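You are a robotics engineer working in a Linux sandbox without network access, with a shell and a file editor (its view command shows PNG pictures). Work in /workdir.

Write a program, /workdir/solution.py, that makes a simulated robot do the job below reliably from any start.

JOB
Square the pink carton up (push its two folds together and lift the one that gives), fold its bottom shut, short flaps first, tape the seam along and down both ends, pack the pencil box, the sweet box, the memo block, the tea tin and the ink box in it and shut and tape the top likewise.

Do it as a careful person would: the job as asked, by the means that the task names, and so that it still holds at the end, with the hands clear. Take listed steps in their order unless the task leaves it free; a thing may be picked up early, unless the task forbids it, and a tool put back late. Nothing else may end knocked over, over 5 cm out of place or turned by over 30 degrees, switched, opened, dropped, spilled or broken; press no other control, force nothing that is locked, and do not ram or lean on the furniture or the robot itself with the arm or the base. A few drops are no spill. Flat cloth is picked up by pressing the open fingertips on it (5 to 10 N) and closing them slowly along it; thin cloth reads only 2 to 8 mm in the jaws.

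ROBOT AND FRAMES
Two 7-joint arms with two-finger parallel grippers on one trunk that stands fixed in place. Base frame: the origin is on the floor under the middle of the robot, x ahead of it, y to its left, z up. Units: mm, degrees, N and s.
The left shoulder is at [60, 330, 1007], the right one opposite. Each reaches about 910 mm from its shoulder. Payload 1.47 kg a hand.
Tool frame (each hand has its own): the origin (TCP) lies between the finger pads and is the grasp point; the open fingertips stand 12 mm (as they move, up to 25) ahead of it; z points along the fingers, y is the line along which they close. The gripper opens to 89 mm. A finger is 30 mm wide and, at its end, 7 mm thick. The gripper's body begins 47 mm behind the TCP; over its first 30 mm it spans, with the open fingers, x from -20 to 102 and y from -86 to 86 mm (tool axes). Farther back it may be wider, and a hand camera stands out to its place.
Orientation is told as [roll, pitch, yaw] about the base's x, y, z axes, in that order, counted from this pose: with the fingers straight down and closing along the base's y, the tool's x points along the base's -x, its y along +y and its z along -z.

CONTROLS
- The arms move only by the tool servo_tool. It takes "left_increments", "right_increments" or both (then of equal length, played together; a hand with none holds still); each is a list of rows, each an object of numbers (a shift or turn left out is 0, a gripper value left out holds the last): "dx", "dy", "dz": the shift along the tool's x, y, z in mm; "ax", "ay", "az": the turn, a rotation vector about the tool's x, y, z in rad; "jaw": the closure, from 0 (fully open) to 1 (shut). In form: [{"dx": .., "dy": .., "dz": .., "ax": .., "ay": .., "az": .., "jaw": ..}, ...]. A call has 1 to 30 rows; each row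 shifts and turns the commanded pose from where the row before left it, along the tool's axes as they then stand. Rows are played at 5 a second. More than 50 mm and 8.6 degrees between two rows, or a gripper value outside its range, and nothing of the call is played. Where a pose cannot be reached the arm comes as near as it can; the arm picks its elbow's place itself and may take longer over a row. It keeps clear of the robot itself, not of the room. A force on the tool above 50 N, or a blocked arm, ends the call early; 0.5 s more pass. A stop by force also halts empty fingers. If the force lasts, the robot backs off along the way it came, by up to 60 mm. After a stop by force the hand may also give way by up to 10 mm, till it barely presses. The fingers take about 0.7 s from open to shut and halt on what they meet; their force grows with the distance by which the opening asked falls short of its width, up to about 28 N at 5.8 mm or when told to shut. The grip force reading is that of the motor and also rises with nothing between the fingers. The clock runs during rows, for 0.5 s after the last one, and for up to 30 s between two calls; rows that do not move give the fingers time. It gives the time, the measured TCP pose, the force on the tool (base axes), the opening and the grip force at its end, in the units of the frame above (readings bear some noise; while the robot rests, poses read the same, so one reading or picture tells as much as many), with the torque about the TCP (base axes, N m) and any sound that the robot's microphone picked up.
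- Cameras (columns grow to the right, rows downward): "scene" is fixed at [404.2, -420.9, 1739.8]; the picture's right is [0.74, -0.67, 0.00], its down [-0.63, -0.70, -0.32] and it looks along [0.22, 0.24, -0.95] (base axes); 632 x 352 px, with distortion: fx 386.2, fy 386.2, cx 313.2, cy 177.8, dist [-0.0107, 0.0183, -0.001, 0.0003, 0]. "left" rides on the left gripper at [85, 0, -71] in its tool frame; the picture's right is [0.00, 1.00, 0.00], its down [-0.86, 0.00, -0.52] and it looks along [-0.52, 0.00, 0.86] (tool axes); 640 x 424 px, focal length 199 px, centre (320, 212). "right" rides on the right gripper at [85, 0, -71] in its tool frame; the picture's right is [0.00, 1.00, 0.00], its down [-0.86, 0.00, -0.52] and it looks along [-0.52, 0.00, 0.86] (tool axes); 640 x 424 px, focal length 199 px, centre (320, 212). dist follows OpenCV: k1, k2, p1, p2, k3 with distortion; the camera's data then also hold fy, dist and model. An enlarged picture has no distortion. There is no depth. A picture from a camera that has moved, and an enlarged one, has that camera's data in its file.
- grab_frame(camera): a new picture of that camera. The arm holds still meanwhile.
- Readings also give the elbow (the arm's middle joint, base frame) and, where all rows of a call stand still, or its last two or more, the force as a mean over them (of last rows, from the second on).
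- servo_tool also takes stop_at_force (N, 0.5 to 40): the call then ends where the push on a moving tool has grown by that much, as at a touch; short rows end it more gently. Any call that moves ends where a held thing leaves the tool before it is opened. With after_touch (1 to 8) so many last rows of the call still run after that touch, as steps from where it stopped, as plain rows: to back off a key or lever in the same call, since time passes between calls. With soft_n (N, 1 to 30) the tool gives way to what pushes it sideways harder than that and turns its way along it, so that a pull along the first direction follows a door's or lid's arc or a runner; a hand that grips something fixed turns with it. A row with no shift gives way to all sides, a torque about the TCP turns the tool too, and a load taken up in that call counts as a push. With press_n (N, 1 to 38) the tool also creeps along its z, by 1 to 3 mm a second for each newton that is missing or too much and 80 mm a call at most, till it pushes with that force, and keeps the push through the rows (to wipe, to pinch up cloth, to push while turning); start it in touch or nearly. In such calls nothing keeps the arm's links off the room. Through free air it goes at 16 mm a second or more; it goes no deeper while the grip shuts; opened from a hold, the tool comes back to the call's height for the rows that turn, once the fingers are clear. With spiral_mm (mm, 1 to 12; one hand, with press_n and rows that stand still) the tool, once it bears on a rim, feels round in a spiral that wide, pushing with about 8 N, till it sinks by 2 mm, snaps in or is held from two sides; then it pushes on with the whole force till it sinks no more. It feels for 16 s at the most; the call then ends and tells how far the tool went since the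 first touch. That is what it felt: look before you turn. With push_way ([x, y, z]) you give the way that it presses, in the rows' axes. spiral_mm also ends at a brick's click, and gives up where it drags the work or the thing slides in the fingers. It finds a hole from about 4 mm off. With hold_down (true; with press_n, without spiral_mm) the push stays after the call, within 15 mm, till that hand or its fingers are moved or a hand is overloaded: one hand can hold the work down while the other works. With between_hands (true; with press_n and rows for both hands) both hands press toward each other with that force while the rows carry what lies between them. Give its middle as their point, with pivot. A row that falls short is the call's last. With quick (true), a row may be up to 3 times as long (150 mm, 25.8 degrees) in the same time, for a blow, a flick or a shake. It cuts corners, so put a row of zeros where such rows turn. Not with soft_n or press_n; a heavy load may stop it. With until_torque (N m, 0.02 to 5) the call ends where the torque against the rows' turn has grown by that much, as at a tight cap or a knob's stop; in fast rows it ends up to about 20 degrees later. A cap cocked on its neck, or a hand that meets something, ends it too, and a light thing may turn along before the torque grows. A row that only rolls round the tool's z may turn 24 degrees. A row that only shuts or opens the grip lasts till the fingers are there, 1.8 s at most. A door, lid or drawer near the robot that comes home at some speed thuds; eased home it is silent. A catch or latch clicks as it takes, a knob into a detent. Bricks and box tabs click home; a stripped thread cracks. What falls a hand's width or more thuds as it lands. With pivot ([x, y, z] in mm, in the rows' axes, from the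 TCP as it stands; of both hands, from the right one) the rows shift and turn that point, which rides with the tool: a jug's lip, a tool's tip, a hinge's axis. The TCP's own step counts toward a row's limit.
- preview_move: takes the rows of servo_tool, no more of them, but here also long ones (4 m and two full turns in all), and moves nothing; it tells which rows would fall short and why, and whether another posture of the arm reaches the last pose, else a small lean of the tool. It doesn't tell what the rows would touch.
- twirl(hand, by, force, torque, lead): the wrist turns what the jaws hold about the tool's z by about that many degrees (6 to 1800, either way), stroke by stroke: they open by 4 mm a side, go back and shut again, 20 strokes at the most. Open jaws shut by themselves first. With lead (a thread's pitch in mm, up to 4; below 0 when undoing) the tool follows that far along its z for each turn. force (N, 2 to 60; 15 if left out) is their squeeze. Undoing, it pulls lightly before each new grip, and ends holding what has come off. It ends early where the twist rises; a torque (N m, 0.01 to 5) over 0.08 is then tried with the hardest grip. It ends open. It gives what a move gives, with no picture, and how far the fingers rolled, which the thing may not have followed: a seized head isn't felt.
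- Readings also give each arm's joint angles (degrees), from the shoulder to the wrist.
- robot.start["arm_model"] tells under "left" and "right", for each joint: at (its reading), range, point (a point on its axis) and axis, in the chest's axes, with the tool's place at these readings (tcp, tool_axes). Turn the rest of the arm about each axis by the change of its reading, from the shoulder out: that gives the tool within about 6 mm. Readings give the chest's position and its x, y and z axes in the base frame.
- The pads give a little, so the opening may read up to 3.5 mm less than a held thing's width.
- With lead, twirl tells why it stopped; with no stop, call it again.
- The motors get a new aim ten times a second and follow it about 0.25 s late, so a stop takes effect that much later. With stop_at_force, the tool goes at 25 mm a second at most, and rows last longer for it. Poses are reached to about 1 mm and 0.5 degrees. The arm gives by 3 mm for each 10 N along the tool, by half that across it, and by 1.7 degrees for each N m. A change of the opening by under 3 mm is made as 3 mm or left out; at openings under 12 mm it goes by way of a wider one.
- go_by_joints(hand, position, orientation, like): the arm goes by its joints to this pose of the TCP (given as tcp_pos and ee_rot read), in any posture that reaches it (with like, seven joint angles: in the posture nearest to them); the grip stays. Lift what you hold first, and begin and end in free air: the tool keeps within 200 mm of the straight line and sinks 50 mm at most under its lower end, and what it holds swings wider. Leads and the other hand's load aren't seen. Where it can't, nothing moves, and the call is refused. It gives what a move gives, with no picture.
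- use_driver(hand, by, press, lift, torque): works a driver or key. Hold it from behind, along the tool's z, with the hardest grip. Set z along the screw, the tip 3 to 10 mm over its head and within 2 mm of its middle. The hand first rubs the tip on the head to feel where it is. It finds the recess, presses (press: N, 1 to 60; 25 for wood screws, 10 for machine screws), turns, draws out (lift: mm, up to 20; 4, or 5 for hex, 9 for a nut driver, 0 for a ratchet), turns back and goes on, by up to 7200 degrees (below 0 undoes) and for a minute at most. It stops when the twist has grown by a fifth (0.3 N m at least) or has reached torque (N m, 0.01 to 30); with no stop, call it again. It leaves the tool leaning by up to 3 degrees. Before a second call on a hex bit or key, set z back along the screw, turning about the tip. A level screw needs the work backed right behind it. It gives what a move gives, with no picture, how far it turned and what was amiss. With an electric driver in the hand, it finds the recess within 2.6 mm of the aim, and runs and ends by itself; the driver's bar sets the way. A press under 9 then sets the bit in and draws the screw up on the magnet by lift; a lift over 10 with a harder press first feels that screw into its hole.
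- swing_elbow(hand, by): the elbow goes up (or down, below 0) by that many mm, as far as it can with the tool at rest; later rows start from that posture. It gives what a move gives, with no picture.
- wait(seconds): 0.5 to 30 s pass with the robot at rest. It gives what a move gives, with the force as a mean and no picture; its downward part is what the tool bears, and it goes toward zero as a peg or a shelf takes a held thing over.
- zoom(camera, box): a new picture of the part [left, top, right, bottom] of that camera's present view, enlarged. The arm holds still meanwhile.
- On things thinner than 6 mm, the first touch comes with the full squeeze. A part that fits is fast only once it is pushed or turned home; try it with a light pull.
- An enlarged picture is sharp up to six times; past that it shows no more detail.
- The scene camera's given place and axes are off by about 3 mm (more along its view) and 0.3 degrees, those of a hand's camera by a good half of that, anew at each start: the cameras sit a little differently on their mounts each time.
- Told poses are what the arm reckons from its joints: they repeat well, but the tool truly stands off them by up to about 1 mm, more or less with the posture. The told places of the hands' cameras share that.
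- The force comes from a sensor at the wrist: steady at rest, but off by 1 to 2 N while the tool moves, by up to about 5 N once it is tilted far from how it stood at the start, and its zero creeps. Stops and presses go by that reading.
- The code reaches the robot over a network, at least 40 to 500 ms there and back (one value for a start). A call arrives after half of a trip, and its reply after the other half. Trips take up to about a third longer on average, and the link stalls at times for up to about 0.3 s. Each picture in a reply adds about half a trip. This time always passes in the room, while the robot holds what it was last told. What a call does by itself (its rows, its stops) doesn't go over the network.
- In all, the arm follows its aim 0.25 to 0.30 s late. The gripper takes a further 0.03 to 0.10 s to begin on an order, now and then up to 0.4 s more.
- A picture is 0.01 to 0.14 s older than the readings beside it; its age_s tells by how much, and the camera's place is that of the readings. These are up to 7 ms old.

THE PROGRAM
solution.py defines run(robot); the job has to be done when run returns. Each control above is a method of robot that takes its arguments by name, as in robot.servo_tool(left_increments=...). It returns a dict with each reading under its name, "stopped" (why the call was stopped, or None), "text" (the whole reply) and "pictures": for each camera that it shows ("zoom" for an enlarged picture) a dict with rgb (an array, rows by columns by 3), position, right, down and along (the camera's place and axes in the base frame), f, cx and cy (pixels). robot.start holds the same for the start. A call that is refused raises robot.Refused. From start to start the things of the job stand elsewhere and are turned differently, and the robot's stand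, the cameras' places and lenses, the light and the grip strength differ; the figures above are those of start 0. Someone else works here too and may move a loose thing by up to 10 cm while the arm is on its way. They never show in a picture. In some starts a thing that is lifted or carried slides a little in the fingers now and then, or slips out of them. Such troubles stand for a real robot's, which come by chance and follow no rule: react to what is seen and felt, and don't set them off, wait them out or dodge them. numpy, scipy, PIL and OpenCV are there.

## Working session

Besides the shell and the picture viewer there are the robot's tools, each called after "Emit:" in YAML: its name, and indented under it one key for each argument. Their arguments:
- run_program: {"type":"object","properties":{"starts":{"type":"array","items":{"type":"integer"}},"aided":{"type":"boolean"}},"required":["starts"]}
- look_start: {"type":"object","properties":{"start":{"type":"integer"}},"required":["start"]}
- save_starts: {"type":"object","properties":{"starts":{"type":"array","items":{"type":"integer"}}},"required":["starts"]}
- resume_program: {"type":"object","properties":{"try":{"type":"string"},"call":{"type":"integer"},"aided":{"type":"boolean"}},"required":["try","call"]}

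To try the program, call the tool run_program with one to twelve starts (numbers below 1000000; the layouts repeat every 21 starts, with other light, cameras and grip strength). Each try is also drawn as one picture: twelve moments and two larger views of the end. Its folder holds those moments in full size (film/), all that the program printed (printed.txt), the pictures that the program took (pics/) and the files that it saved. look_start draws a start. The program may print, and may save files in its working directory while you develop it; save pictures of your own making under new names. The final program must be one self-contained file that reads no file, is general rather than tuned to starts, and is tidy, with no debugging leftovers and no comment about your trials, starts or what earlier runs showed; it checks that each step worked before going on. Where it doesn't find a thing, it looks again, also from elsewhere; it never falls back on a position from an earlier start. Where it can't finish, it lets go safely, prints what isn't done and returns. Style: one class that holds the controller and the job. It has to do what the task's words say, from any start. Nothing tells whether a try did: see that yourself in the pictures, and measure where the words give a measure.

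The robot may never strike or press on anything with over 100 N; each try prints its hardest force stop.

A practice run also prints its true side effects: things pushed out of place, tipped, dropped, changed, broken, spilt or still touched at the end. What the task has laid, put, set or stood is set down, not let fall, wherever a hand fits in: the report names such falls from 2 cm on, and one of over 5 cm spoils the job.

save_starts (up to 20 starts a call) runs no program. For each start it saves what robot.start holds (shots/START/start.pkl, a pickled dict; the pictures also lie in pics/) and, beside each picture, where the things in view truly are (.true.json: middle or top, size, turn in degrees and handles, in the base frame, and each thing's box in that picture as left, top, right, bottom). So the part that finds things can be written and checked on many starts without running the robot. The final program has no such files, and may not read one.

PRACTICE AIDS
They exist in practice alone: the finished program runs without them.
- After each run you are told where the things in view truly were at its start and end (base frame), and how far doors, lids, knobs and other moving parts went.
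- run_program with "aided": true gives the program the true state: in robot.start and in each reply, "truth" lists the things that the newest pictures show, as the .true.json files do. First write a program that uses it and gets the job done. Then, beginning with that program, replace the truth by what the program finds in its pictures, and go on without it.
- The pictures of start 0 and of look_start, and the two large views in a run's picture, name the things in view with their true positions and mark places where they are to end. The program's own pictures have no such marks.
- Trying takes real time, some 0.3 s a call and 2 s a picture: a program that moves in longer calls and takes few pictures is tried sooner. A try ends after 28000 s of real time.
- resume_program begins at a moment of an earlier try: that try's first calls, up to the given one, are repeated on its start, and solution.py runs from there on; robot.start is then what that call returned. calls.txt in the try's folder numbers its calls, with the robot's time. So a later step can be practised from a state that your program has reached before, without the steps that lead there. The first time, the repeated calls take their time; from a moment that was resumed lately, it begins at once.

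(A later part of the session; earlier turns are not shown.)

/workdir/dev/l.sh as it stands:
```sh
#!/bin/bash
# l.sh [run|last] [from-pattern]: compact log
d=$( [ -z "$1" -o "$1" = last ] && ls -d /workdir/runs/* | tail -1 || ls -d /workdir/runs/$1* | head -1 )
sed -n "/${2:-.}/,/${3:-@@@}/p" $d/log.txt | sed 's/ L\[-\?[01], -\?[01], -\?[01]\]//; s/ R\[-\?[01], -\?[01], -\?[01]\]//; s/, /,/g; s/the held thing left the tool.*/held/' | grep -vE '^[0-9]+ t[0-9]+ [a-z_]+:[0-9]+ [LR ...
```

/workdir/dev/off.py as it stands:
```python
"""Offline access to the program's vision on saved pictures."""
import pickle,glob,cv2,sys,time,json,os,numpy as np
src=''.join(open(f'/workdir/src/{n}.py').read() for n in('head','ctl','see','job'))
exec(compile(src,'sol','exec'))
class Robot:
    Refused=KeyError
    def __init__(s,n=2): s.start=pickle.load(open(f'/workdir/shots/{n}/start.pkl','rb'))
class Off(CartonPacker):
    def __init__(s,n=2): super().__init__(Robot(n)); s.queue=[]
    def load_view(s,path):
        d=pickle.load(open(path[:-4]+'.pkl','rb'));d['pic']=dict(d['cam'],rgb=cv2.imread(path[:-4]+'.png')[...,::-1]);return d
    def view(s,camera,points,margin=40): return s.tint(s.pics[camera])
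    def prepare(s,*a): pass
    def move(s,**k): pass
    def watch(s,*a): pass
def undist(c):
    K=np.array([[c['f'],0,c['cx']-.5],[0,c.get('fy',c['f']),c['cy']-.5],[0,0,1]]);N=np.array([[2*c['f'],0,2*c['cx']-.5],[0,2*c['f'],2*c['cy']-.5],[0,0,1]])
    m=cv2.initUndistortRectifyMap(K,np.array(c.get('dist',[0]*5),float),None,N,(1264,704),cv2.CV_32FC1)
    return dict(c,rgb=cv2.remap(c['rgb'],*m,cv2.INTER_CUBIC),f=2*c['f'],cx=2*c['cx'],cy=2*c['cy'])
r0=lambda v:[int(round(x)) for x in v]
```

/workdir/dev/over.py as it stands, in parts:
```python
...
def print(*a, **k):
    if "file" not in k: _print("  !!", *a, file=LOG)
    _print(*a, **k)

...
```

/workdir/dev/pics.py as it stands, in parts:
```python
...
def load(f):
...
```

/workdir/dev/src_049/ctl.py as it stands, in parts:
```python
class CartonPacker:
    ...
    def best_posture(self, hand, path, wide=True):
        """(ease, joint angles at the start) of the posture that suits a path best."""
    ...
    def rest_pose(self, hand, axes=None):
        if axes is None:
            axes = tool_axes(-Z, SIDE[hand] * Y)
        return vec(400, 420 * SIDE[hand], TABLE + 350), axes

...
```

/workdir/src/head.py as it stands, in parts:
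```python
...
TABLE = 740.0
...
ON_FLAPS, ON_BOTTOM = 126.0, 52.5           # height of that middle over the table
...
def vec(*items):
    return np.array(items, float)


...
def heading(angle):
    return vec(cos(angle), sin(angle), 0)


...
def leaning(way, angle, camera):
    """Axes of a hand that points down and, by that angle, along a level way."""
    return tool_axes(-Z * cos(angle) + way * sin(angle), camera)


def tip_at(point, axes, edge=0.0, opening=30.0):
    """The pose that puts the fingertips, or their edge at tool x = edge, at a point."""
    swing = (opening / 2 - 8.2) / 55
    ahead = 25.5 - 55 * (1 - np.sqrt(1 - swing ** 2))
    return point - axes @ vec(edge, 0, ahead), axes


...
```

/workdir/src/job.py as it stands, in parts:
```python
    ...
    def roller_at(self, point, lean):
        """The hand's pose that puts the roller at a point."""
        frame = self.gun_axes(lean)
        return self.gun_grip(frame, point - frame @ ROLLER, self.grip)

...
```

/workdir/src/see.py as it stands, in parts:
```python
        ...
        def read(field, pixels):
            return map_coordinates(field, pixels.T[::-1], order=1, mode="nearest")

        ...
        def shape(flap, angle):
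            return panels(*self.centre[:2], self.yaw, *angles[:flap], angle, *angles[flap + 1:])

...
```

Emit:
run_program:
  starts: [0,22,44,26,9,14]
  aided: true

```text
start 0: the program ran to its end; ended at 1626 s after 716 calls; force stops 0; side effects: none; picture: runs/053_start0/film.png
truly, at the start (base frame, mm): pink carton middle [647.0, -247.0, 742.0], turned -104.0 degrees; pencil box middle [791.0, -51.0, 751.0], turned -111.0 degrees; pink carton inside top [604.0, -235.0, 818.0], turned -104.0 degrees; sweet box middle [639.0, 101.0, 753.0], turned 53.0 degrees; memo block middle [803.0, 141.0, 755.0], turned -12.0 degrees; tea tin middle [575.0, -3.0, 759.0], turned 157.0 degrees; ink box middle [678.0, -31.0, 760.0], turned 94.0 degrees; pink carton front bottom flap middle [561.0, -224.0, 742.0], turned to 0.0 degrees (shut 90.0, open 0.0); pink carton left bottom flap middle [573.0, -196.0, 748.0], turned to 0.0 degrees (shut 90.0, open 0.0); pink carton back bottom flap middle [524.0, -370.0, 751.0], turned to 0.0 degrees (shut 90.0, open 0.0); pink carton right bottom flap middle [520.0, -400.0, 744.0], turned to -0.0 degrees (shut 90.0, open 0.0); pink carton left wall middle [655.0, -217.0, 748.0], turned to 2.0 degrees (shut 90.0, open 0.0); pink carton back wall middle [610.0, -392.0, 751.0], turned to 178.0 degrees (shut 90.0, open 0.0); pink carton left top flap middle [737.0, -239.0, 748.0], turned to 0.0 degrees (shut 90.0, open 0.0); pink carton front top flap middle [733.0, -269.0, 742.0], turned to 0.0 degrees (shut 90.0, open 0.0); pink carton back top flap middle [696.0, -414.0, 751.0], turned to 0.0 degrees (shut 90.0, open 0.0)
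truly, at the end (base frame, mm): pink carton middle [611.0, -123.0, 792.0], turned 164.0 degrees; pink carton back top flap middle [644.0, -12.0, 843.0], turned to 90.3 degrees (shut 90.0, open 0.0); pink carton front top flap middle [621.0, -86.0, 843.0], turned to 90.2 degrees (shut 90.0, open 0.0); pink carton right top flap middle [566.0, -31.0, 839.0], turned to 90.0 degrees (shut 90.0, open 0.0); pink carton back wall middle [654.0, 25.0, 792.0], turned to 89.2 degrees (shut 90.0, open 0.0); pink carton left top flap middle [699.0, -67.0, 839.0], turned to 90.0 degrees (shut 90.0, open 0.0); pink carton right wall middle [530.0, -20.0, 792.0], turned to 90.8 degrees (shut 90.0, open 0.0); pink carton left wall middle [735.0, -78.0, 792.0], turned to 90.8 degrees (shut 90.0, open 0.0); pink carton front bottom flap middle [621.0, -86.0, 742.0], turned to 90.0 degrees (shut 90.0, open 0.0)
truly, parts that move: pink carton front bottom flap turns from 90 (shut) to 0 (open) degrees: 0 at the start, 0 to 90.5 on the way, 90 at the end; pink carton left bottom flap turns from 90 (shut) to 0 (open) degrees: 0 at the start, 0 to 146.9 on the way, 89.7 at the end; pink carton back bottom flap turns from 90 (shut) to 0 (open) degrees: 0 at the start, 0 to 90.5 on the way, 90 at the end; pink carton right bottom flap turns from 90 (shut) to 0 (open) degrees: -0 at the start, -0 to 159.2 on the way, 89.7 at the end; pink carton left wall turns from 90 (shut) to 0 (open) degrees: 2 at the start, 2 to 135 on the way, 90.8 at the end; pink carton back wall turns from 90 (shut) to 0 (open) degrees: 178 at the start, 45 to 178 on the way, 89.2 at the end; pink carton left top flap turns from 90 (shut) to 0 (open) degrees: 0 at the start, 0 to 143.4 on the way, 90 at the end;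 pink carton front top flap turns from 90 (shut) to 0 (open) degrees: 0 at the start, -75.9 to 90.3 on the way, 90.2 at the end
Attempt 1 to tape the bottom failed: the tape gun is caught
Attempt 1 to tape the top failed: a held thing slipped out

start 22: the program ran to its end; ended at 1640 s after 782 calls; force stops 0; side effects: none; picture: runs/053_start22/film.png
truly, at the start (base frame, mm): pink carton middle [715.0, -222.0, 742.0], turned -104.0 degrees; pencil box middle [791.0, 21.0, 751.0], turned -71.0 degrees; pink carton inside top [671.0, -212.0, 818.0], turned -104.0 degrees; sweet box middle [642.0, 127.0, 753.0], turned 161.0 degrees; memo block middle [680.0, -34.0, 755.0], turned -134.0 degrees; tea tin middle [548.0, -8.0, 759.0], turned 79.0 degrees; ink box middle [731.0, 161.0, 760.0], turned 53.0 degrees; pink carton back bottom flap middle [592.0, -347.0, 751.0], turned to 0.0 degrees (shut 90.0, open 0.0); pink carton front bottom flap middle [628.0, -201.0, 742.0], turned to 0.0 degrees (shut 90.0, open 0.0); pink carton left bottom flap middle [639.0, -173.0, 748.0], turned to 0.0 degrees (shut 90.0, open 0.0); pink carton back wall middle [678.0, -368.0, 751.0], turned to 178.0 degrees (shut 90.0, open 0.0); pink carton left wall middle [722.0, -193.0, 748.0], turned to 2.0 degrees (shut 90.0, open 0.0)
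truly, at the end (base frame, mm): pink carton middle [609.0, -121.0, 792.0], turned 164.0 degrees; pink carton back top flap middle [645.0, -11.0, 843.0], turned to 90.3 degrees (shut 90.0, open 0.0); pink carton front top flap middle [620.0, -84.0, 843.0], turned to 90.3 degrees (shut 90.0, open 0.0); pink carton right top flap middle [566.0, -29.0, 839.0], turned to 90.0 degrees (shut 90.0, open 0.0); pink carton back wall middle [655.0, 26.0, 792.0], turned to 88.9 degrees (shut 90.0, open 0.0); pink carton left top flap middle [698.0, -66.0, 839.0], turned to 90.0 degrees (shut 90.0, open 0.0); pink carton right wall middle [530.0, -17.0, 792.0], turned to 91.1 degrees (shut 90.0, open 0.0); pink carton left wall middle [735.0, -77.0, 792.0], turned to 91.1 degrees (shut 90.0, open 0.0)
truly, parts that move: pink carton back bottom flap turns from 90 (shut) to 0 (open) degrees: 0 at the start, 0 to 90.4 on the way, 90 at the end; pink carton front bottom flap turns from 90 (shut) to 0 (open) degrees: 0 at the start, 0 to 90.4 on the way, 90 at the end; pink carton left bottom flap turns from 90 (shut) to 0 (open) degrees: 0 at the start, 0 to 146.9 on the way, 89.7 at the end; pink carton back wall turns from 90 (shut) to 0 (open) degrees: 178 at the start, 45 to 178 on the way, 88.9 at the end; pink carton left wall turns from 90 (shut) to 0 (open) degrees: 2 at the start, 2 to 135 on the way, 91.1 at the end; pink carton left top flap turns from 90 (shut) to 0 (open) degrees: 0 at the start, 0 to 143.5 on the way, 90 at the end; pink carton front top flap turns from 90 (shut) to 0 (open) degrees: 0 at the start, -72.4 to 90.3 on the way, 90.3 at the end; pink carton back top flap turns from 90 (shut) to 0 (open) degrees: 0 at the start, -74.6 to 90.3 on the way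, 90.3 at the end
Attempt 1 to move the goods aside failed: a held thing slipped out
Attempt 1 to push the sweet box aside failed: it found no way there; nothing moved
Attempt 1 to tape the top failed: a held thing slipped out
Attempt 2 to tape the top failed: the tape gun was not found
Attempt 3 to tape the top failed: the tape gun was not found
Attempt 4 to tape the top failed: the tape gun was not found
Attempt 5 to tape the top failed: the tape gun was not found
Attempt 6 to tape the top failed: the tape gun was not found
Attempt 7 to tape the top failed: the tape gun was not found
Not done: tape the top

start 44: the program ran to its end; ended at 734 s after 418 calls; force stops 0; side effects: none; picture: runs/053_start44/film.png
truly, at the start (base frame, mm): pink carton middle [630.0, -36.0, 742.0], turned -84.0 degrees; pencil box middle [842.0, 185.0, 751.0], turned 14.0 degrees; pink carton inside top [586.0, -41.0, 818.0], turned -84.0 degrees; sweet box middle [531.0, 186.0, 753.0], turned 8.0 degrees; memo block middle [824.0, 79.0, 755.0], turned -78.0 degrees; tea tin middle [704.0, 294.0, 759.0], turned -9.0 degrees; ink box middle [801.0, 277.0, 760.0], turned -114.0 degrees; pink carton back bottom flap middle [558.0, -195.0, 751.0], turned to 0.0 degrees (shut 90.0, open 0.0); pink carton back wall middle [647.0, -185.0, 751.0], turned to 178.0 degrees (shut 90.0, open 0.0); pink carton front bottom flap middle [542.0, -46.0, 742.0], turned to 0.0 degrees (shut 90.0, open 0.0); pink carton left bottom flap middle [543.0, -16.0, 748.0], turned to 0.0 degrees (shut 90.0, open 0.0); pink carton left wall middle [627.0, -6.0, 748.0], turned to 2.0 degrees (shut 90.0, open 0.0); pink carton back top flap middle [735.0, -176.0, 751.0], turned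 to 0.0 degrees (shut 90.0, open 0.0); pink carton front top flap middle [719.0, -27.0, 742.0], turned to 0.0 degrees (shut 90.0, open 0.0); pink carton left top flap middle [711.0, 3.0, 748.0], turned to 0.0 degrees (shut 90.0, open 0.0); blue tape gun middle [689.0, -463.0, 769.0], turned 5.0 degrees
truly, at the end (base frame, mm): pink carton middle [595.0, -101.0, 866.0], turned -19.0 degrees; pink carton inside top [619.0, -28.0, 911.0], turned -19.0 degrees; ink box middle [560.0, 370.0, 760.0], turned -90.0 degrees; pink carton back bottom flap middle [640.0, 14.0, 940.0], turned to 53.3 degrees (shut 90.0, open 0.0); pink carton front bottom flap middle [604.0, -72.0, 940.0], turned to 53.3 degrees (shut 90.0, open 0.0); pink carton left bottom flap middle [556.0, -8.0, 913.0], turned to 90.3 degrees (shut 90.0, open 0.0); pink carton back wall middle [650.0, 43.0, 866.0], turned to 92.5 degrees (shut 90.0, open 0.0); pink carton left wall middle [521.0, 5.0, 866.0], turned to 87.5 degrees (shut 90.0, open 0.0); pink carton right bottom flap middle [688.0, -49.0, 912.0], turned to 92.4 degrees (shut 90.0, open 0.0); pink carton right wall middle [723.0, -63.0, 866.0], turned to 87.5 degrees (shut 90.0, open 0.0); pink carton back top flap middle [649.0, 42.0, 778.0], turned to 1.0 degrees (shut 90.0, open 0.0); pink carton front top flap middle [595.0, -100.0, 778.0], turned to 0.5 degrees (shut 90.0, open 0.0); pink carton left top flap middle [521.0, 5.0, 782.0], turned to 0.0 degrees (shut 90.0, open 0.0); blue tape gun middle [618.0, -494.0, 767.0], turned 29.0 degrees; pink carton right top flap middle [723.0, -63.0, 782.0], turned to 0.0 degrees (shut 90.0, open 0.0)
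truly, parts that move: pink carton back bottom flap turns from 90 (shut) to 0 (open) degrees: 0 at the start, 0 to 90.3 on the way, 53.3 at the end; pink carton back wall turns from 90 (shut) to 0 (open) degrees: 178 at the start, 45 to 178 on the way, 92.5 at the end; pink carton front bottom flap turns from 90 (shut) to 0 (open) degrees: 0 at the start, 0 to 90.4 on the way, 53.3 at the end; pink carton left bottom flap turns from 90 (shut) to 0 (open) degrees: 0 at the start, 0 to 150.5 on the way, 90.3 at the end; pink carton left wall turns from 90 (shut) to 0 (open) degrees: 2 at the start, 2 to 135 on the way, 87.5 at the end; pink carton back top flap turns from 90 (shut) to 0 (open) degrees: 0 at the start, 0 to 1.2 on the way, 1 at the end; pink carton front top flap turns from 90 (shut) to 0 (open) degrees: 0 at the start, 0 to 0.5 on the way, 0.5 at the end; pink carton left top flap turns from 90 (shut) to 0 (open) degrees: 0 at the start, 0 to 0 on the way, 0 at the end
Attempt 1 to move the goods aside failed: the tea tin was missed
Attempt 1 to tape the bottom failed: a held thing slipped out
Attempt 2 to tape the bottom failed: the tape gun was not found
Attempt 3 to tape the bottom failed: the tape gun was not found
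Attempt 4 to tape the bottom failed: the tape gun was not found
Attempt 5 to tape the bottom failed: the tape gun was not found
Attempt 6 to tape the bottom failed: the tape gun was not found
Attempt 7 to tape the bottom failed: the tape gun was not found
Not done: tape the bottom; tip it on one end; stand it upright; bend the long top flaps out; pack the pencil box; push the pencil box aside; pack the sweet box; push the sweet box aside; pack the memo block; push the memo block aside; pack the tea tin; pack the ink box; fold the top's short flaps; fold the top's long flaps; tape the top

start 26: the program ran to its end; ended at 639 s after 335 calls; force stops 0; side effects: none; picture: runs/053_start26/film.png
truly, at the start (base frame, mm): pencil box middle [823.0, 70.0, 751.0], turned -22.0 degrees; pink carton inside top [619.0, -125.0, 818.0], turned -98.0 degrees; sweet box middle [894.0, 170.0, 753.0], turned -131.0 degrees; memo block middle [646.0, 22.0, 755.0], turned -178.0 degrees; tea tin middle [589.0, 110.0, 759.0], turned 145.0 degrees; ink box middle [687.0, 217.0, 760.0], turned 55.0 degrees; pink carton front bottom flap middle [575.0, -119.0, 742.0], turned to 0.0 degrees (shut 90.0, open 0.0); pink carton back bottom flap middle [554.0, -268.0, 751.0], turned to 0.0 degrees (shut 90.0, open 0.0); pink carton left bottom flap middle [583.0, -90.0, 748.0], turned to 0.0 degrees (shut 90.0, open 0.0); pink carton left wall middle [667.0, -102.0, 748.0], turned to 2.0 degrees (shut 90.0, open 0.0); pink carton back wall middle [641.0, -280.0, 751.0], turned to 178.0 degrees (shut 90.0, open 0.0); pink carton left top flap middle [751.0, -114.0, 748.0], turned to 0.0 degrees (shut 90.0, open 0.0); pink carton front top flap middle [751.0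, -144.0, 742.0], turned to 0.0 degrees (shut 90.0, open 0.0); pink carton back top flap middle [729.0, -293.0, 751.0], turned to 0.0 degrees (shut 90.0, open 0.0)
truly, at the end (base frame, mm): pink carton middle [591.0, -95.0, 866.0], turned -20.0 degrees; pencil box middle [727.0, 402.0, 751.0], turned 0.0 degrees; sweet box middle [548.0, 401.0, 753.0], turned -180.0 degrees; memo block middle [626.0, 403.0, 755.0], turned 90.0 degrees; tea tin middle [714.0, 319.0, 759.0], turned 132.0 degrees; ink box middle [560.0, 318.0, 760.0], turned 90.0 degrees; pink carton back bottom flap middle [639.0, 18.0, 940.0], turned to 53.3 degrees (shut 90.0, open 0.0); pink carton front bottom flap middle [601.0, -66.0, 940.0], turned to 53.3 degrees (shut 90.0, open 0.0); pink carton left bottom flap middle [555.0, -1.0, 913.0], turned to 89.8 degrees (shut 90.0, open 0.0); pink carton back wall middle [649.0, 47.0, 866.0], turned to 92.2 degrees (shut 90.0, open 0.0); pink carton left wall middle [520.0, 13.0, 866.0], turned to 87.8 degrees (shut 90.0, open 0.0); pink carton right bottom flap middle [685.0, -46.0, 912.0], turned to 92.3 degrees (shut 90.0, open 0.0); pink carton right wall middle [720.0, -61.0, 866.0], turned to 87.8 degrees (shut 90.0, open 0.0); pink carton front top flap middle [591.0, -95.0, 778.0], turned to -0.1 degrees (shut 90.0, open 0.0); pink carton back top flap middle [649.0, 46.0, 778.0], turned to 1.6 degrees (shut 90.0, open 0.0); pink carton left top flap middle [520.0, 13.0, 782.0], turned to -0.0 degrees (shut 90.0, open 0.0)
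truly, parts that move: pink carton front bottom flap turns from 90 (shut) to 0 (open) degrees: 0 at the start, 0 to 90.3 on the way, 53.3 at the end; pink carton back bottom flap turns from 90 (shut) to 0 (open) degrees: 0 at the start, 0 to 90.3 on the way, 53.3 at the end; pink carton left bottom flap turns from 90 (shut) to 0 (open) degrees: 0 at the start, 0 to 149.6 on the way, 89.8 at the end; pink carton left wall turns from 90 (shut) to 0 (open) degrees: 2 at the start, 2 to 135 on the way, 87.8 at the end; pink carton back wall turns from 90 (shut) to 0 (open) degrees: 178 at the start, 45 to 178 on the way, 92.2 at the end; pink carton left top flap turns from 90 (shut) to 0 (open) degrees: 0 at the start, 0 to 0 on the way, -0 at the end; pink carton front top flap turns from 90 (shut) to 0 (open) degrees: 0 at the start, -0.2 to 0.6 on the way, -0.1 at the end; pink carton back top flap turns from 90 (shut) to 0 (open) degrees: 0 at the start, 0 to 1.6 on the way, 1.6 at the end
Attempt 1 to tape the bottom failed: the tape gun is not seen in the hand
Attempt 2 to tape the bottom failed: the left arm cannot follow the way
Attempt 3 to tape the bottom failed: the left arm cannot follow the way
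Attempt 4 to tape the bottom failed: the left arm cannot follow the way
Attempt 5 to tape the bottom failed: the left arm cannot follow the way
Attempt 6 to tape the bottom failed: the left arm cannot follow the way
Attempt 7 to tape the bottom failed: the left arm cannot follow the way
Not done: tape the bottom; tip it on one end; stand it upright; bend the long top flaps out; pack the pencil box; push the pencil box aside; pack the sweet box; push the sweet box aside; pack the memo block; push the memo block aside; pack the tea tin; pack the ink box; fold the top's short flaps; fold the top's long flaps; tape the top

start 9: the program ran to its end; ended at 1337 s after 654 calls; force stops 0; side effects: none; picture: runs/053_start9/film.png
truly, at the start (base frame, mm): pink carton middle [627.0, -196.0, 742.0], turned -75.0 degrees; pencil box middle [848.0, 58.0, 751.0], turned -33.0 degrees; pink carton inside top [584.0, -207.0, 818.0], turned -75.0 degrees; sweet box middle [638.0, 163.0, 753.0], turned -138.0 degrees; memo block middle [808.0, -51.0, 755.0], turned -20.0 degrees; tea tin middle [554.0, 32.0, 759.0], turned -11.0 degrees; ink box middle [630.0, 25.0, 760.0], turned -75.0 degrees; pink carton left bottom flap middle [537.0, -189.0, 748.0], turned to 0.0 degrees (shut 90.0, open 0.0); pink carton front bottom flap middle [542.0, -219.0, 742.0], turned to 0.0 degrees (shut 90.0, open 0.0); pink carton back bottom flap middle [580.0, -364.0, 751.0], turned to 0.0 degrees (shut 90.0, open 0.0); pink carton left wall middle [620.0, -167.0, 748.0], turned to 2.0 degrees (shut 90.0, open 0.0); pink carton back wall middle [666.0, -341.0, 751.0], turned to 178.0 degrees (shut 90.0, open 0.0); pink carton left top flap middle [702.0, -145.0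, 748.0], turned to 0.0 degrees (shut 90.0, open 0.0); pink carton front top flap middle [713.0, -173.0, 742.0], turned to 0.0 degrees (shut 90.0, open 0.0)
truly, at the end (base frame, mm): pink carton middle [614.0, -123.0, 792.0], turned 165.0 degrees; pink carton back top flap middle [647.0, -12.0, 843.0], turned to 90.3 degrees (shut 90.0, open 0.0); pink carton front top flap middle [625.0, -86.0, 843.0], turned to 90.2 degrees (shut 90.0, open 0.0); pink carton right top flap middle [569.0, -31.0, 839.0], turned to 90.0 degrees (shut 90.0, open 0.0); pink carton back wall middle [657.0, 25.0, 792.0], turned to 89.3 degrees (shut 90.0, open 0.0); pink carton left top flap middle [702.0, -66.0, 839.0], turned to 90.0 degrees (shut 90.0, open 0.0); pink carton right wall middle [533.0, -20.0, 792.0], turned to 90.7 degrees (shut 90.0, open 0.0); pink carton left wall middle [739.0, -77.0, 792.0], turned to 90.7 degrees (shut 90.0, open 0.0); pink carton front bottom flap middle [625.0, -86.0, 742.0], turned to 90.0 degrees (shut 90.0, open 0.0)
truly, parts that move: pink carton left bottom flap turns from 90 (shut) to 0 (open) degrees: 0 at the start, 0 to 144 on the way, 89.7 at the end; pink carton front bottom flap turns from 90 (shut) to 0 (open) degrees: 0 at the start, 0 to 90.6 on the way, 90 at the end; pink carton back bottom flap turns from 90 (shut) to 0 (open) degrees: 0 at the start, 0 to 90.4 on the way, 90 at the end; pink carton left wall turns from 90 (shut) to 0 (open) degrees: 2 at the start, 2 to 135 on the way, 90.7 at the end; pink carton back wall turns from 90 (shut) to 0 (open) degrees: 178 at the start, 45 to 178 on the way, 89.3 at the end; pink carton left top flap turns from 90 (shut) to 0 (open) degrees: 0 at the start, 0 to 143.4 on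 the way, 90 at the end; pink carton front top flap turns from 90 (shut) to 0 (open) degrees: 0 at the start, -73.2 to 90.3 on the way, 90.2 at the end; pink carton back top flap turns from 90 (shut) to 0 (open) degrees: 0 at the start, -70.9 to 90.3 on the way, 90.3 at the end
Attempt 1 to move the goods aside failed: a good found nothing to stand on
Attempt 1 to pack the tea tin failed: the tea tin was missed

start 14: the program ran to its end; ended at 1396 s after 604 calls; force stops 0; side effects: none; picture: runs/053_start14/film.png
truly, at the start (base frame, mm): pencil box middle [839.0, 114.0, 751.0], turned 39.0 degrees; pink carton inside top [592.0, -96.0, 818.0], turned -87.0 degrees; sweet box middle [580.0, 213.0, 753.0], turned -30.0 degrees; memo block middle [729.0, 139.0, 755.0], turned 4.0 degrees; tea tin middle [520.0, 51.0, 759.0], turned 3.0 degrees; ink box middle [841.0, -39.0, 760.0], turned 172.0 degrees; pink carton back bottom flap middle [557.0, -248.0, 751.0], turned to 0.0 degrees (shut 90.0, open 0.0); pink carton front bottom flap middle [548.0, -98.0, 742.0], turned to 0.0 degrees (shut 90.0, open 0.0); pink carton left bottom flap middle [550.0, -68.0, 748.0], turned to 0.0 degrees (shut 90.0, open 0.0); pink carton back wall middle [646.0, -243.0, 751.0], turned to 178.0 degrees (shut 90.0, open 0.0); pink carton left wall middle [635.0, -63.0, 748.0], turned to 2.0 degrees (shut 90.0, open 0.0); pink carton back top flap middle [734.0, -238.0, 751.0], turned to 0.0 degrees (shut 90.0, open 0.0)
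truly, at the end (base frame, mm): pink carton middle [609.0, -123.0, 792.0], turned 164.0 degrees; pink carton back top flap middle [644.0, -13.0, 843.0], turned to 90.3 degrees (shut 90.0, open 0.0); pink carton front top flap middle [619.0, -86.0, 843.0], turned to 90.2 degrees (shut 90.0, open 0.0); pink carton right top flap middle [565.0, -32.0, 839.0], turned to 90.0 degrees (shut 90.0, open 0.0); pink carton back wall middle [654.0, 24.0, 792.0], turned to 88.7 degrees (shut 90.0, open 0.0); pink carton left top flap middle [698.0, -68.0, 839.0], turned to 90.0 degrees (shut 90.0, open 0.0); pink carton right wall middle [529.0, -20.0, 792.0], turned to 91.3 degrees (shut 90.0, open 0.0); pink carton left wall middle [734.0, -79.0, 792.0], turned to 91.3 degrees (shut 90.0, open 0.0); blue tape gun middle [694.0, -513.0, 769.0], turned 5.0 degrees
truly, parts that move: pink carton back bottom flap turns from 90 (shut) to 0 (open) degrees: 0 at the start, 0 to 90.3 on the way, 90 at the end; pink carton front bottom flap turns from 90 (shut) to 0 (open) degrees: 0 at the start, 0 to 90.3 on the way, 90 at the end; pink carton left bottom flap turns from 90 (shut) to 0 (open) degrees: 0 at the start, 0 to 150.3 on the way, 89.7 at the end; pink carton back wall turns from 90 (shut) to 0 (open) degrees: 178 at the start, 45 to 178 on the way, 88.7 at the end; pink carton left wall turns from 90 (shut) to 0 (open) degrees: 2 at the start, 2 to 135 on the way, 91.3 at the end; pink carton back top flap turns from 90 (shut) to 0 (open) degrees: 0 at the start, -75.7 to 90.3 on the way, 90.3 at the end; pink carton front top flap turns from 90 (shut) to 0 (open) degrees: 0 at the start, -76.4 to 90.3 on the way, 90.2 at the end; pink carton left top flap turns from 90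 (shut) to 0 (open) degrees: 0 at the start, 0 to 143.5 on the way, 90 at the end
Attempt 1 to move the goods aside failed: the tea tin was missed
```

```bash
cd /workdir && for r in 0 22 44 26; do echo "--- $r"; W=125 dev/l.sh 053_start$r | grep -B9 -A1 -E "Attempt 1 to tape" | grep -v "^  > [0-9]*fail" ; done | cut -c1-125
```

```text
--- 0
206 t503 run_tape:1591 LR L[-2,0,14] R[1,1,-4] w60/22
  > v049_sight_grip_r [40.3  3.5 42.3] true handle [1,1,-1] centre [1,0,-1]
208 t507 run_tape:1593 R L[-2,0,14] R[0,1,-5] w60/22
  > v050_sight_grip_r [40.1  3.9 42.1] true handle [1,1,0] centre [1,-1,-1]
217 t521 run_tape:1600 R L[-2,0,14] R[6,0,-1] w60/22 | heard: rip
222 t529 run_tape:1605 L R[0,1,-3] w62/22 STOP row 4 (left hand): held
223 t532 run_tape:1605 LR R[1,1,4] w62/22
224 t535 run_tape:1606 L L[1,-1,13] R[1,1,4] w62/22
  !! Attempt 1 to tape the bottom failed: the tape gun is caught
255 t584 let_go:1072 L R[0,2,-5] w75/22
--
625 t1468 run_tape:1606 L L[-5,1,18] R[0,1,6] w63/22
657 t1521 run_tape:1618 R L[0,0,18] R[-9,4,0] w62/22 | heard: snap
658 t1522 run_tape:1619 R L[0,0,18] R[-2,3,-4] w62/22
659 t1526 run_tape:1620 R L[-1,0,18] R[0,2,-4] w62/22
660 t1531 return_gun:1515 R L[0,0,18] R[0,2,-4] w62/22
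  > v131_sight_grip_r [38.9  8.6 41.6] true handle [1,0,2] centre [1,-1,-2]
662 t1534 return_gun:1519 R L[0,0,3] R[0,2,-1] w61/0 STOP row 6 (right hand): held
  at tape:1634 run_tape:1621 return_gun:1519 move:348
  !! Attempt 1 to tape the top failed: a held thing slipped out
667 t1537 let_go:1072 L R[0,2,-1] w73/0
--- 22
572 t1333 run_tape:1605 L L[-2,0,0] R[0,1,-3] w62/22 STOP row 4 (left hand): held
573 t1336 run_tape:1605 LR L[-3,0,0] R[1,0,6] w62/22
574 t1339 run_tape:1606 L L[-6,1,15] R[1,1,5] w63/22
603 t1389 run_tape:1618 R L[-2,0,15] R[-10,2,3] w62/22 | heard: snap
604 t1391 run_tape:1619 R L[-3,0,16] R[0,0,-4] w63/22
605 t1395 run_tape:1620 R L[-4,1,16] R[0,0,-4] w63/22
606 t1400 return_gun:1515 R L[-3,1,3] w62/0 STOP row 17 (right hand): held
  at tape:1634 run_tape:1621 return_gun:1515 move:348
  !! Attempt 1 to tape the top failed: a held thing slipped out
611 t1403 let_go:1072 L L[-3,0,0] w74/0
--- 44
236 t505 take_gun:1486 R L[-1,0,13] w64/89
  > v057_sight_gun_r ([598,-475],4) e[1,3]0.3
238 t507 take_gun:1494 R L[-2,1,14] w64/49
239 t510 take_gun:1495 R L[-1,0,13] w64/49
240 t512 take_gun:1495 R L[-1,0,13] R[0,0,4] w64/22
  > v058_sight_grip_r [44.3 -2.7 43.7] true handle [-2,0,-1] centre [-2,-1,-2]
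242 t515 take_gun:1501 R L[-2,1,6] w63/0 STOP row 6 (right hand): held
  at tape:1634 run_tape:1589 take_gun:1501 move:348
  !! Attempt 1 to tape the bottom failed: a held thing slipped out
247 t518 let_go:1072 L L[0,0,5] w75/0
--- 26
188 t447 take_gun:1494 R L[-2,2,17] w64/49
189 t450 take_gun:1495 R L[-2,2,16] w64/49
190 t451 take_gun:1495 R L[-2,1,16] w64/22
  > v047_sight_grip_r [40.5  6.  41.7] true handle [1,1,0] centre [1,0,-1]
192 t455 take_gun:1501 R L[-2,1,16] R[0,-1,-5] w64/22
193 t459 run_tape:1591 LR L[-2,1,16] R[0,-1,-5] w64/22
  > v048_sight_grip_r None true handle [3,1,-4] centre [-4,-1,-39]
  at tape:1634 run_tape:1592 check_grip:1510
  !! Attempt 1 to tape the bottom failed: the tape gun is not seen in the hand
199 t464 let_go:1072 L L[1,0,5] R[0,-1,-5] w76/22
```

```bash
cd /workdir && for r in 22 44; do grep -h "blue tape gun" runs/053_start$r/*.txt | head -2 | cut -c1-200; ls runs/053_start$r | grep find_gun | sed -n '1,12p' | grep png | tr '\n' ' '; done; python3 - <<'EOF'
import pickle,glob
for r in (22,44):
    f=sorted(glob.glob(f'/workdir/runs/053_start{r}/v*find_gun*.pkl'))[-3]
    print(f,pickle.load(open(f,'rb'))['truth']['blue tape gun'])
EOF
python3 - <<'EOF'
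import cv2,glob,numpy as np
ims=[]
for r in (22,44):
    fs=sorted(glob.glob(f'/workdir/runs/053_start{r}/v*find_gun*.png'))[-10:]
    for f in (fs[0],fs[1]):
        im=cv2.imread(f); ims.append(cv2.resize(im,(int(im.shape[1]*330/im.shape[0]),330)))
im=cv2.imread(glob.glob('/workdir/runs/053_start26/v048*.png')[0]);ims.append(cv2.resize(im,(int(im.shape[1]*330/im.shape[0]),330)))
cv2.imwrite('/workdir/m.png',np.hstack(ims))
EOF
```

```text
v048_find_gun_r.png v116_find_gun_r.png v122_find_gun_r.png v123_find_gun_s.png v124_find_gun_r.png v125_find_gun_s.png v047_find_gun_r.png v050_find_gun_r.png v053_find_gun_r.png v056_find_gun_r.png v060_find_gun_r.png v061_find_gun_s.png /workdir/runs/053_start22/v189_find_gun_s.pkl {'name': 'blue tape gun', 'centre': [644.0, -588.0, 767.0], 'size': [307.0, 125.0, 58.0], 'yaw': 18.0, 'tilt': 176, 'foot_top_z': [727.0, 808.0], 'handles': [[550.0, -601.0, 761.0]]}
/workdir/runs/053_start44/v127_find_gun_s.pkl {'name': 'blue tape gun', 'centre': [618.0, -494.0, 767.0], 'size': [307.0, 125.0, 58.0], 'yaw': 29.0, 'tilt': 176, 'foot_top_z': [726.0, 808.0], 'handles': [[528.0, -524.0, 761.0]]}
```

View /workdir/m.png

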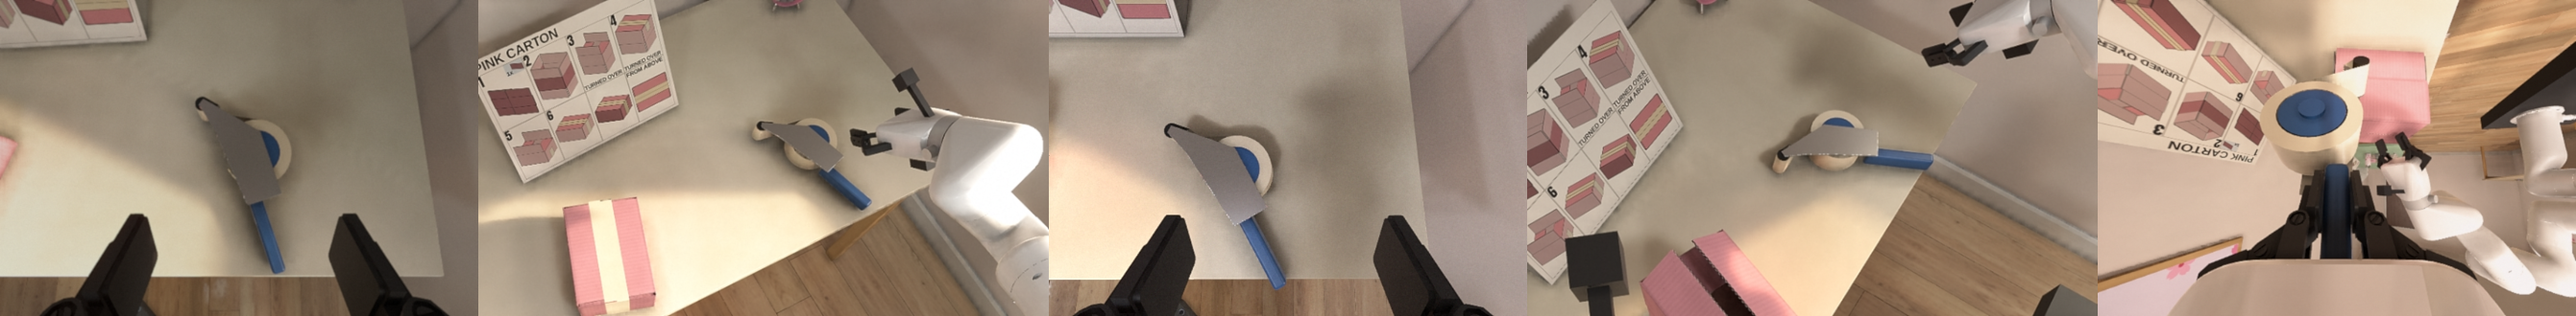

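```bash
cd /workdir && P=1 W=125 dev/l.sh 053_start0 'STAGE 7' 'Attempt 1' | grep -v "press_roller:" | tail -16; grep -A3 "STAGE 7" runs/053_start26/log.txt | head -1; grep "look_at_box_r" runs/053_start26/log.txt | tail -1 | cut -c1-80; cat > dev/t_look.py <<'EOF'
exec(open('/workdir/dev/off.py').read())
from multiprocessing import Pool
def one(a):
    level,c,yaw=a
    o=Off(26); o.centre,o.yaw=vec(*c,TABLE),yaw
    place=partial(o.seam,level)
    hold=lambda h: tip_at(place(50,h), leaning(heading(yaw-30),35,Z),-16,62)
    anchor=lambda h,a=58: tip_at(place(10,h,a), leaning(heading(yaw-90),55,Z),-16,62)
    gun=lambda k,h,lean,a=0: o.roller_at(place(k,h,a),lean); end=120
    e=lambda hand,p: round(o.best_posture(hand,[o.rest_pose(hand,p[0][1])]+p)[0])
    return a,[e('left',p) for p in ([hold(130)],[hold(0)],[anchor(50,90)],[anchor(0)],[hold(130),hold(0),anchor(50,90),anchor(0)])],e('right',[gun(-60,-40,3,-260),gun(-end,-55,3),gun(-end,12,3),gun(end,12,55),gun(end,-55,55)])
with Pool(2) as p:
    for r in p.map(one,[(l,c,y) for l in (ON_FLAPS,) for c,y in (((630,-48),-15),((617,-23),-20),((617,-23),-15),((630,-48),-22),((630,-48),-8),((650,-48),-15),((610,-48),-15),((630,-70),-15))]): print(r)
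EOF
python3 dev/t_look.py
```

```text
     k96 z930 lean55 f8.1 drift 5.5 4.5 w21.9
     k96 z930 lean55 f7.4 drift 5.5 4.5 w21.9
     k98 z930 lean55 f7.5 drift 5.5 4.5 w21.9
     k100 z930 lean55 f7.6 drift 5.5 4.5 w21.9
     k102 z930 lean55 f7.7 drift 5.5 4.5 w21.9
     k104 z930 lean55 f7.0 drift 5.5 4.5 w21.9
     k106 z930 lean55 f3.4 drift 5.5 4.5 w21.9
     k108 z930 lean55 f1.9 drift 5.5 4.5 w21.9
     k120 z914 lean55 f1.0 drift 0.8 4.5 w21.9
     k120 z914 lean55 f4.3 drift -1.0 4.5 w21.9
     k120 z914 lean55 f6.4 drift -1.0 4.5 w21.9
     k120 z910 lean55 f11.1 drift 2.5 4.5 w21.9
     k120 z906 lean55 f11.0 drift 6.1 4.5 w21.9
     k120 z898 lean55 f16.0 drift 9.7 4.5 w21.9
  > 51fail front[612,-116,866] yaw-18 tilt90 in[636,-43,911] tube91 B[l92 r96 f90 b90] T[l0 r-0 f1 b1] 
  !! Attempt 1 to tape the bottom failed: the tape gun is caught
== STAGE 7 tape the bottom after call 176 centre [635, -38] yaw -19
  > v088_look_at_box_r [622, -19] -24 [90, 58, 90, 53] e[5, 3]-4.3 B[l90 r92 f53
((126.0, (630, -48), -15), [60, 50, 62, 62, 47], 33)
((126.0, (617, -23), -20), [61, 51, 59, 59, 46], 27)
((126.0, (617, -23), -15), [60, 50, 62, 62, 47], 34)
((126.0, (630, -48), -22), [61, 50, 59, 59, 49], 26)
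((126.0, (630, -48), -8), [59, 49, 63, 63, 46], -102)
((126.0, (650, -48), -15), [61, 50, 62, 62, 46], -103)
((126.0, (610, -48), -15), [60, 50, 62, 62, 47], 35)
((126.0, (630, -70), -15), [60, 49, 62, 62, 46], 36)
```

```bash
cd /workdir; wc -l src/*.py; cat dev/b.sh; ls runs | tail -12
```

```text
  232 src/ctl.py
  203 src/head.py
  822 src/job.py
  540 src/see.py
    2 src/tail.py
 1799 total
#!/bin/bash
# b.sh 'CFG dict'  -> development build;  b.sh final -> final build
cd /workdir
if [ "$1" = final ]; then cat src/head.py src/ctl.py src/see.py src/job.py src/tail.py > solution.py
else { cat src/head.py src/ctl.py src/see.py src/job.py; cat dev/model.py dev/over.py; [ -n "$2" ] && cat dev/$2; echo "CFG = dict($1)"; } > solution.py; fi
python3 -m py_compile solution.py
049_start22
049_start38
049_start47
050_start38
051_start38
052_start38
053_start0
053_start14
053_start22
053_start26
053_start44
053_start9
```

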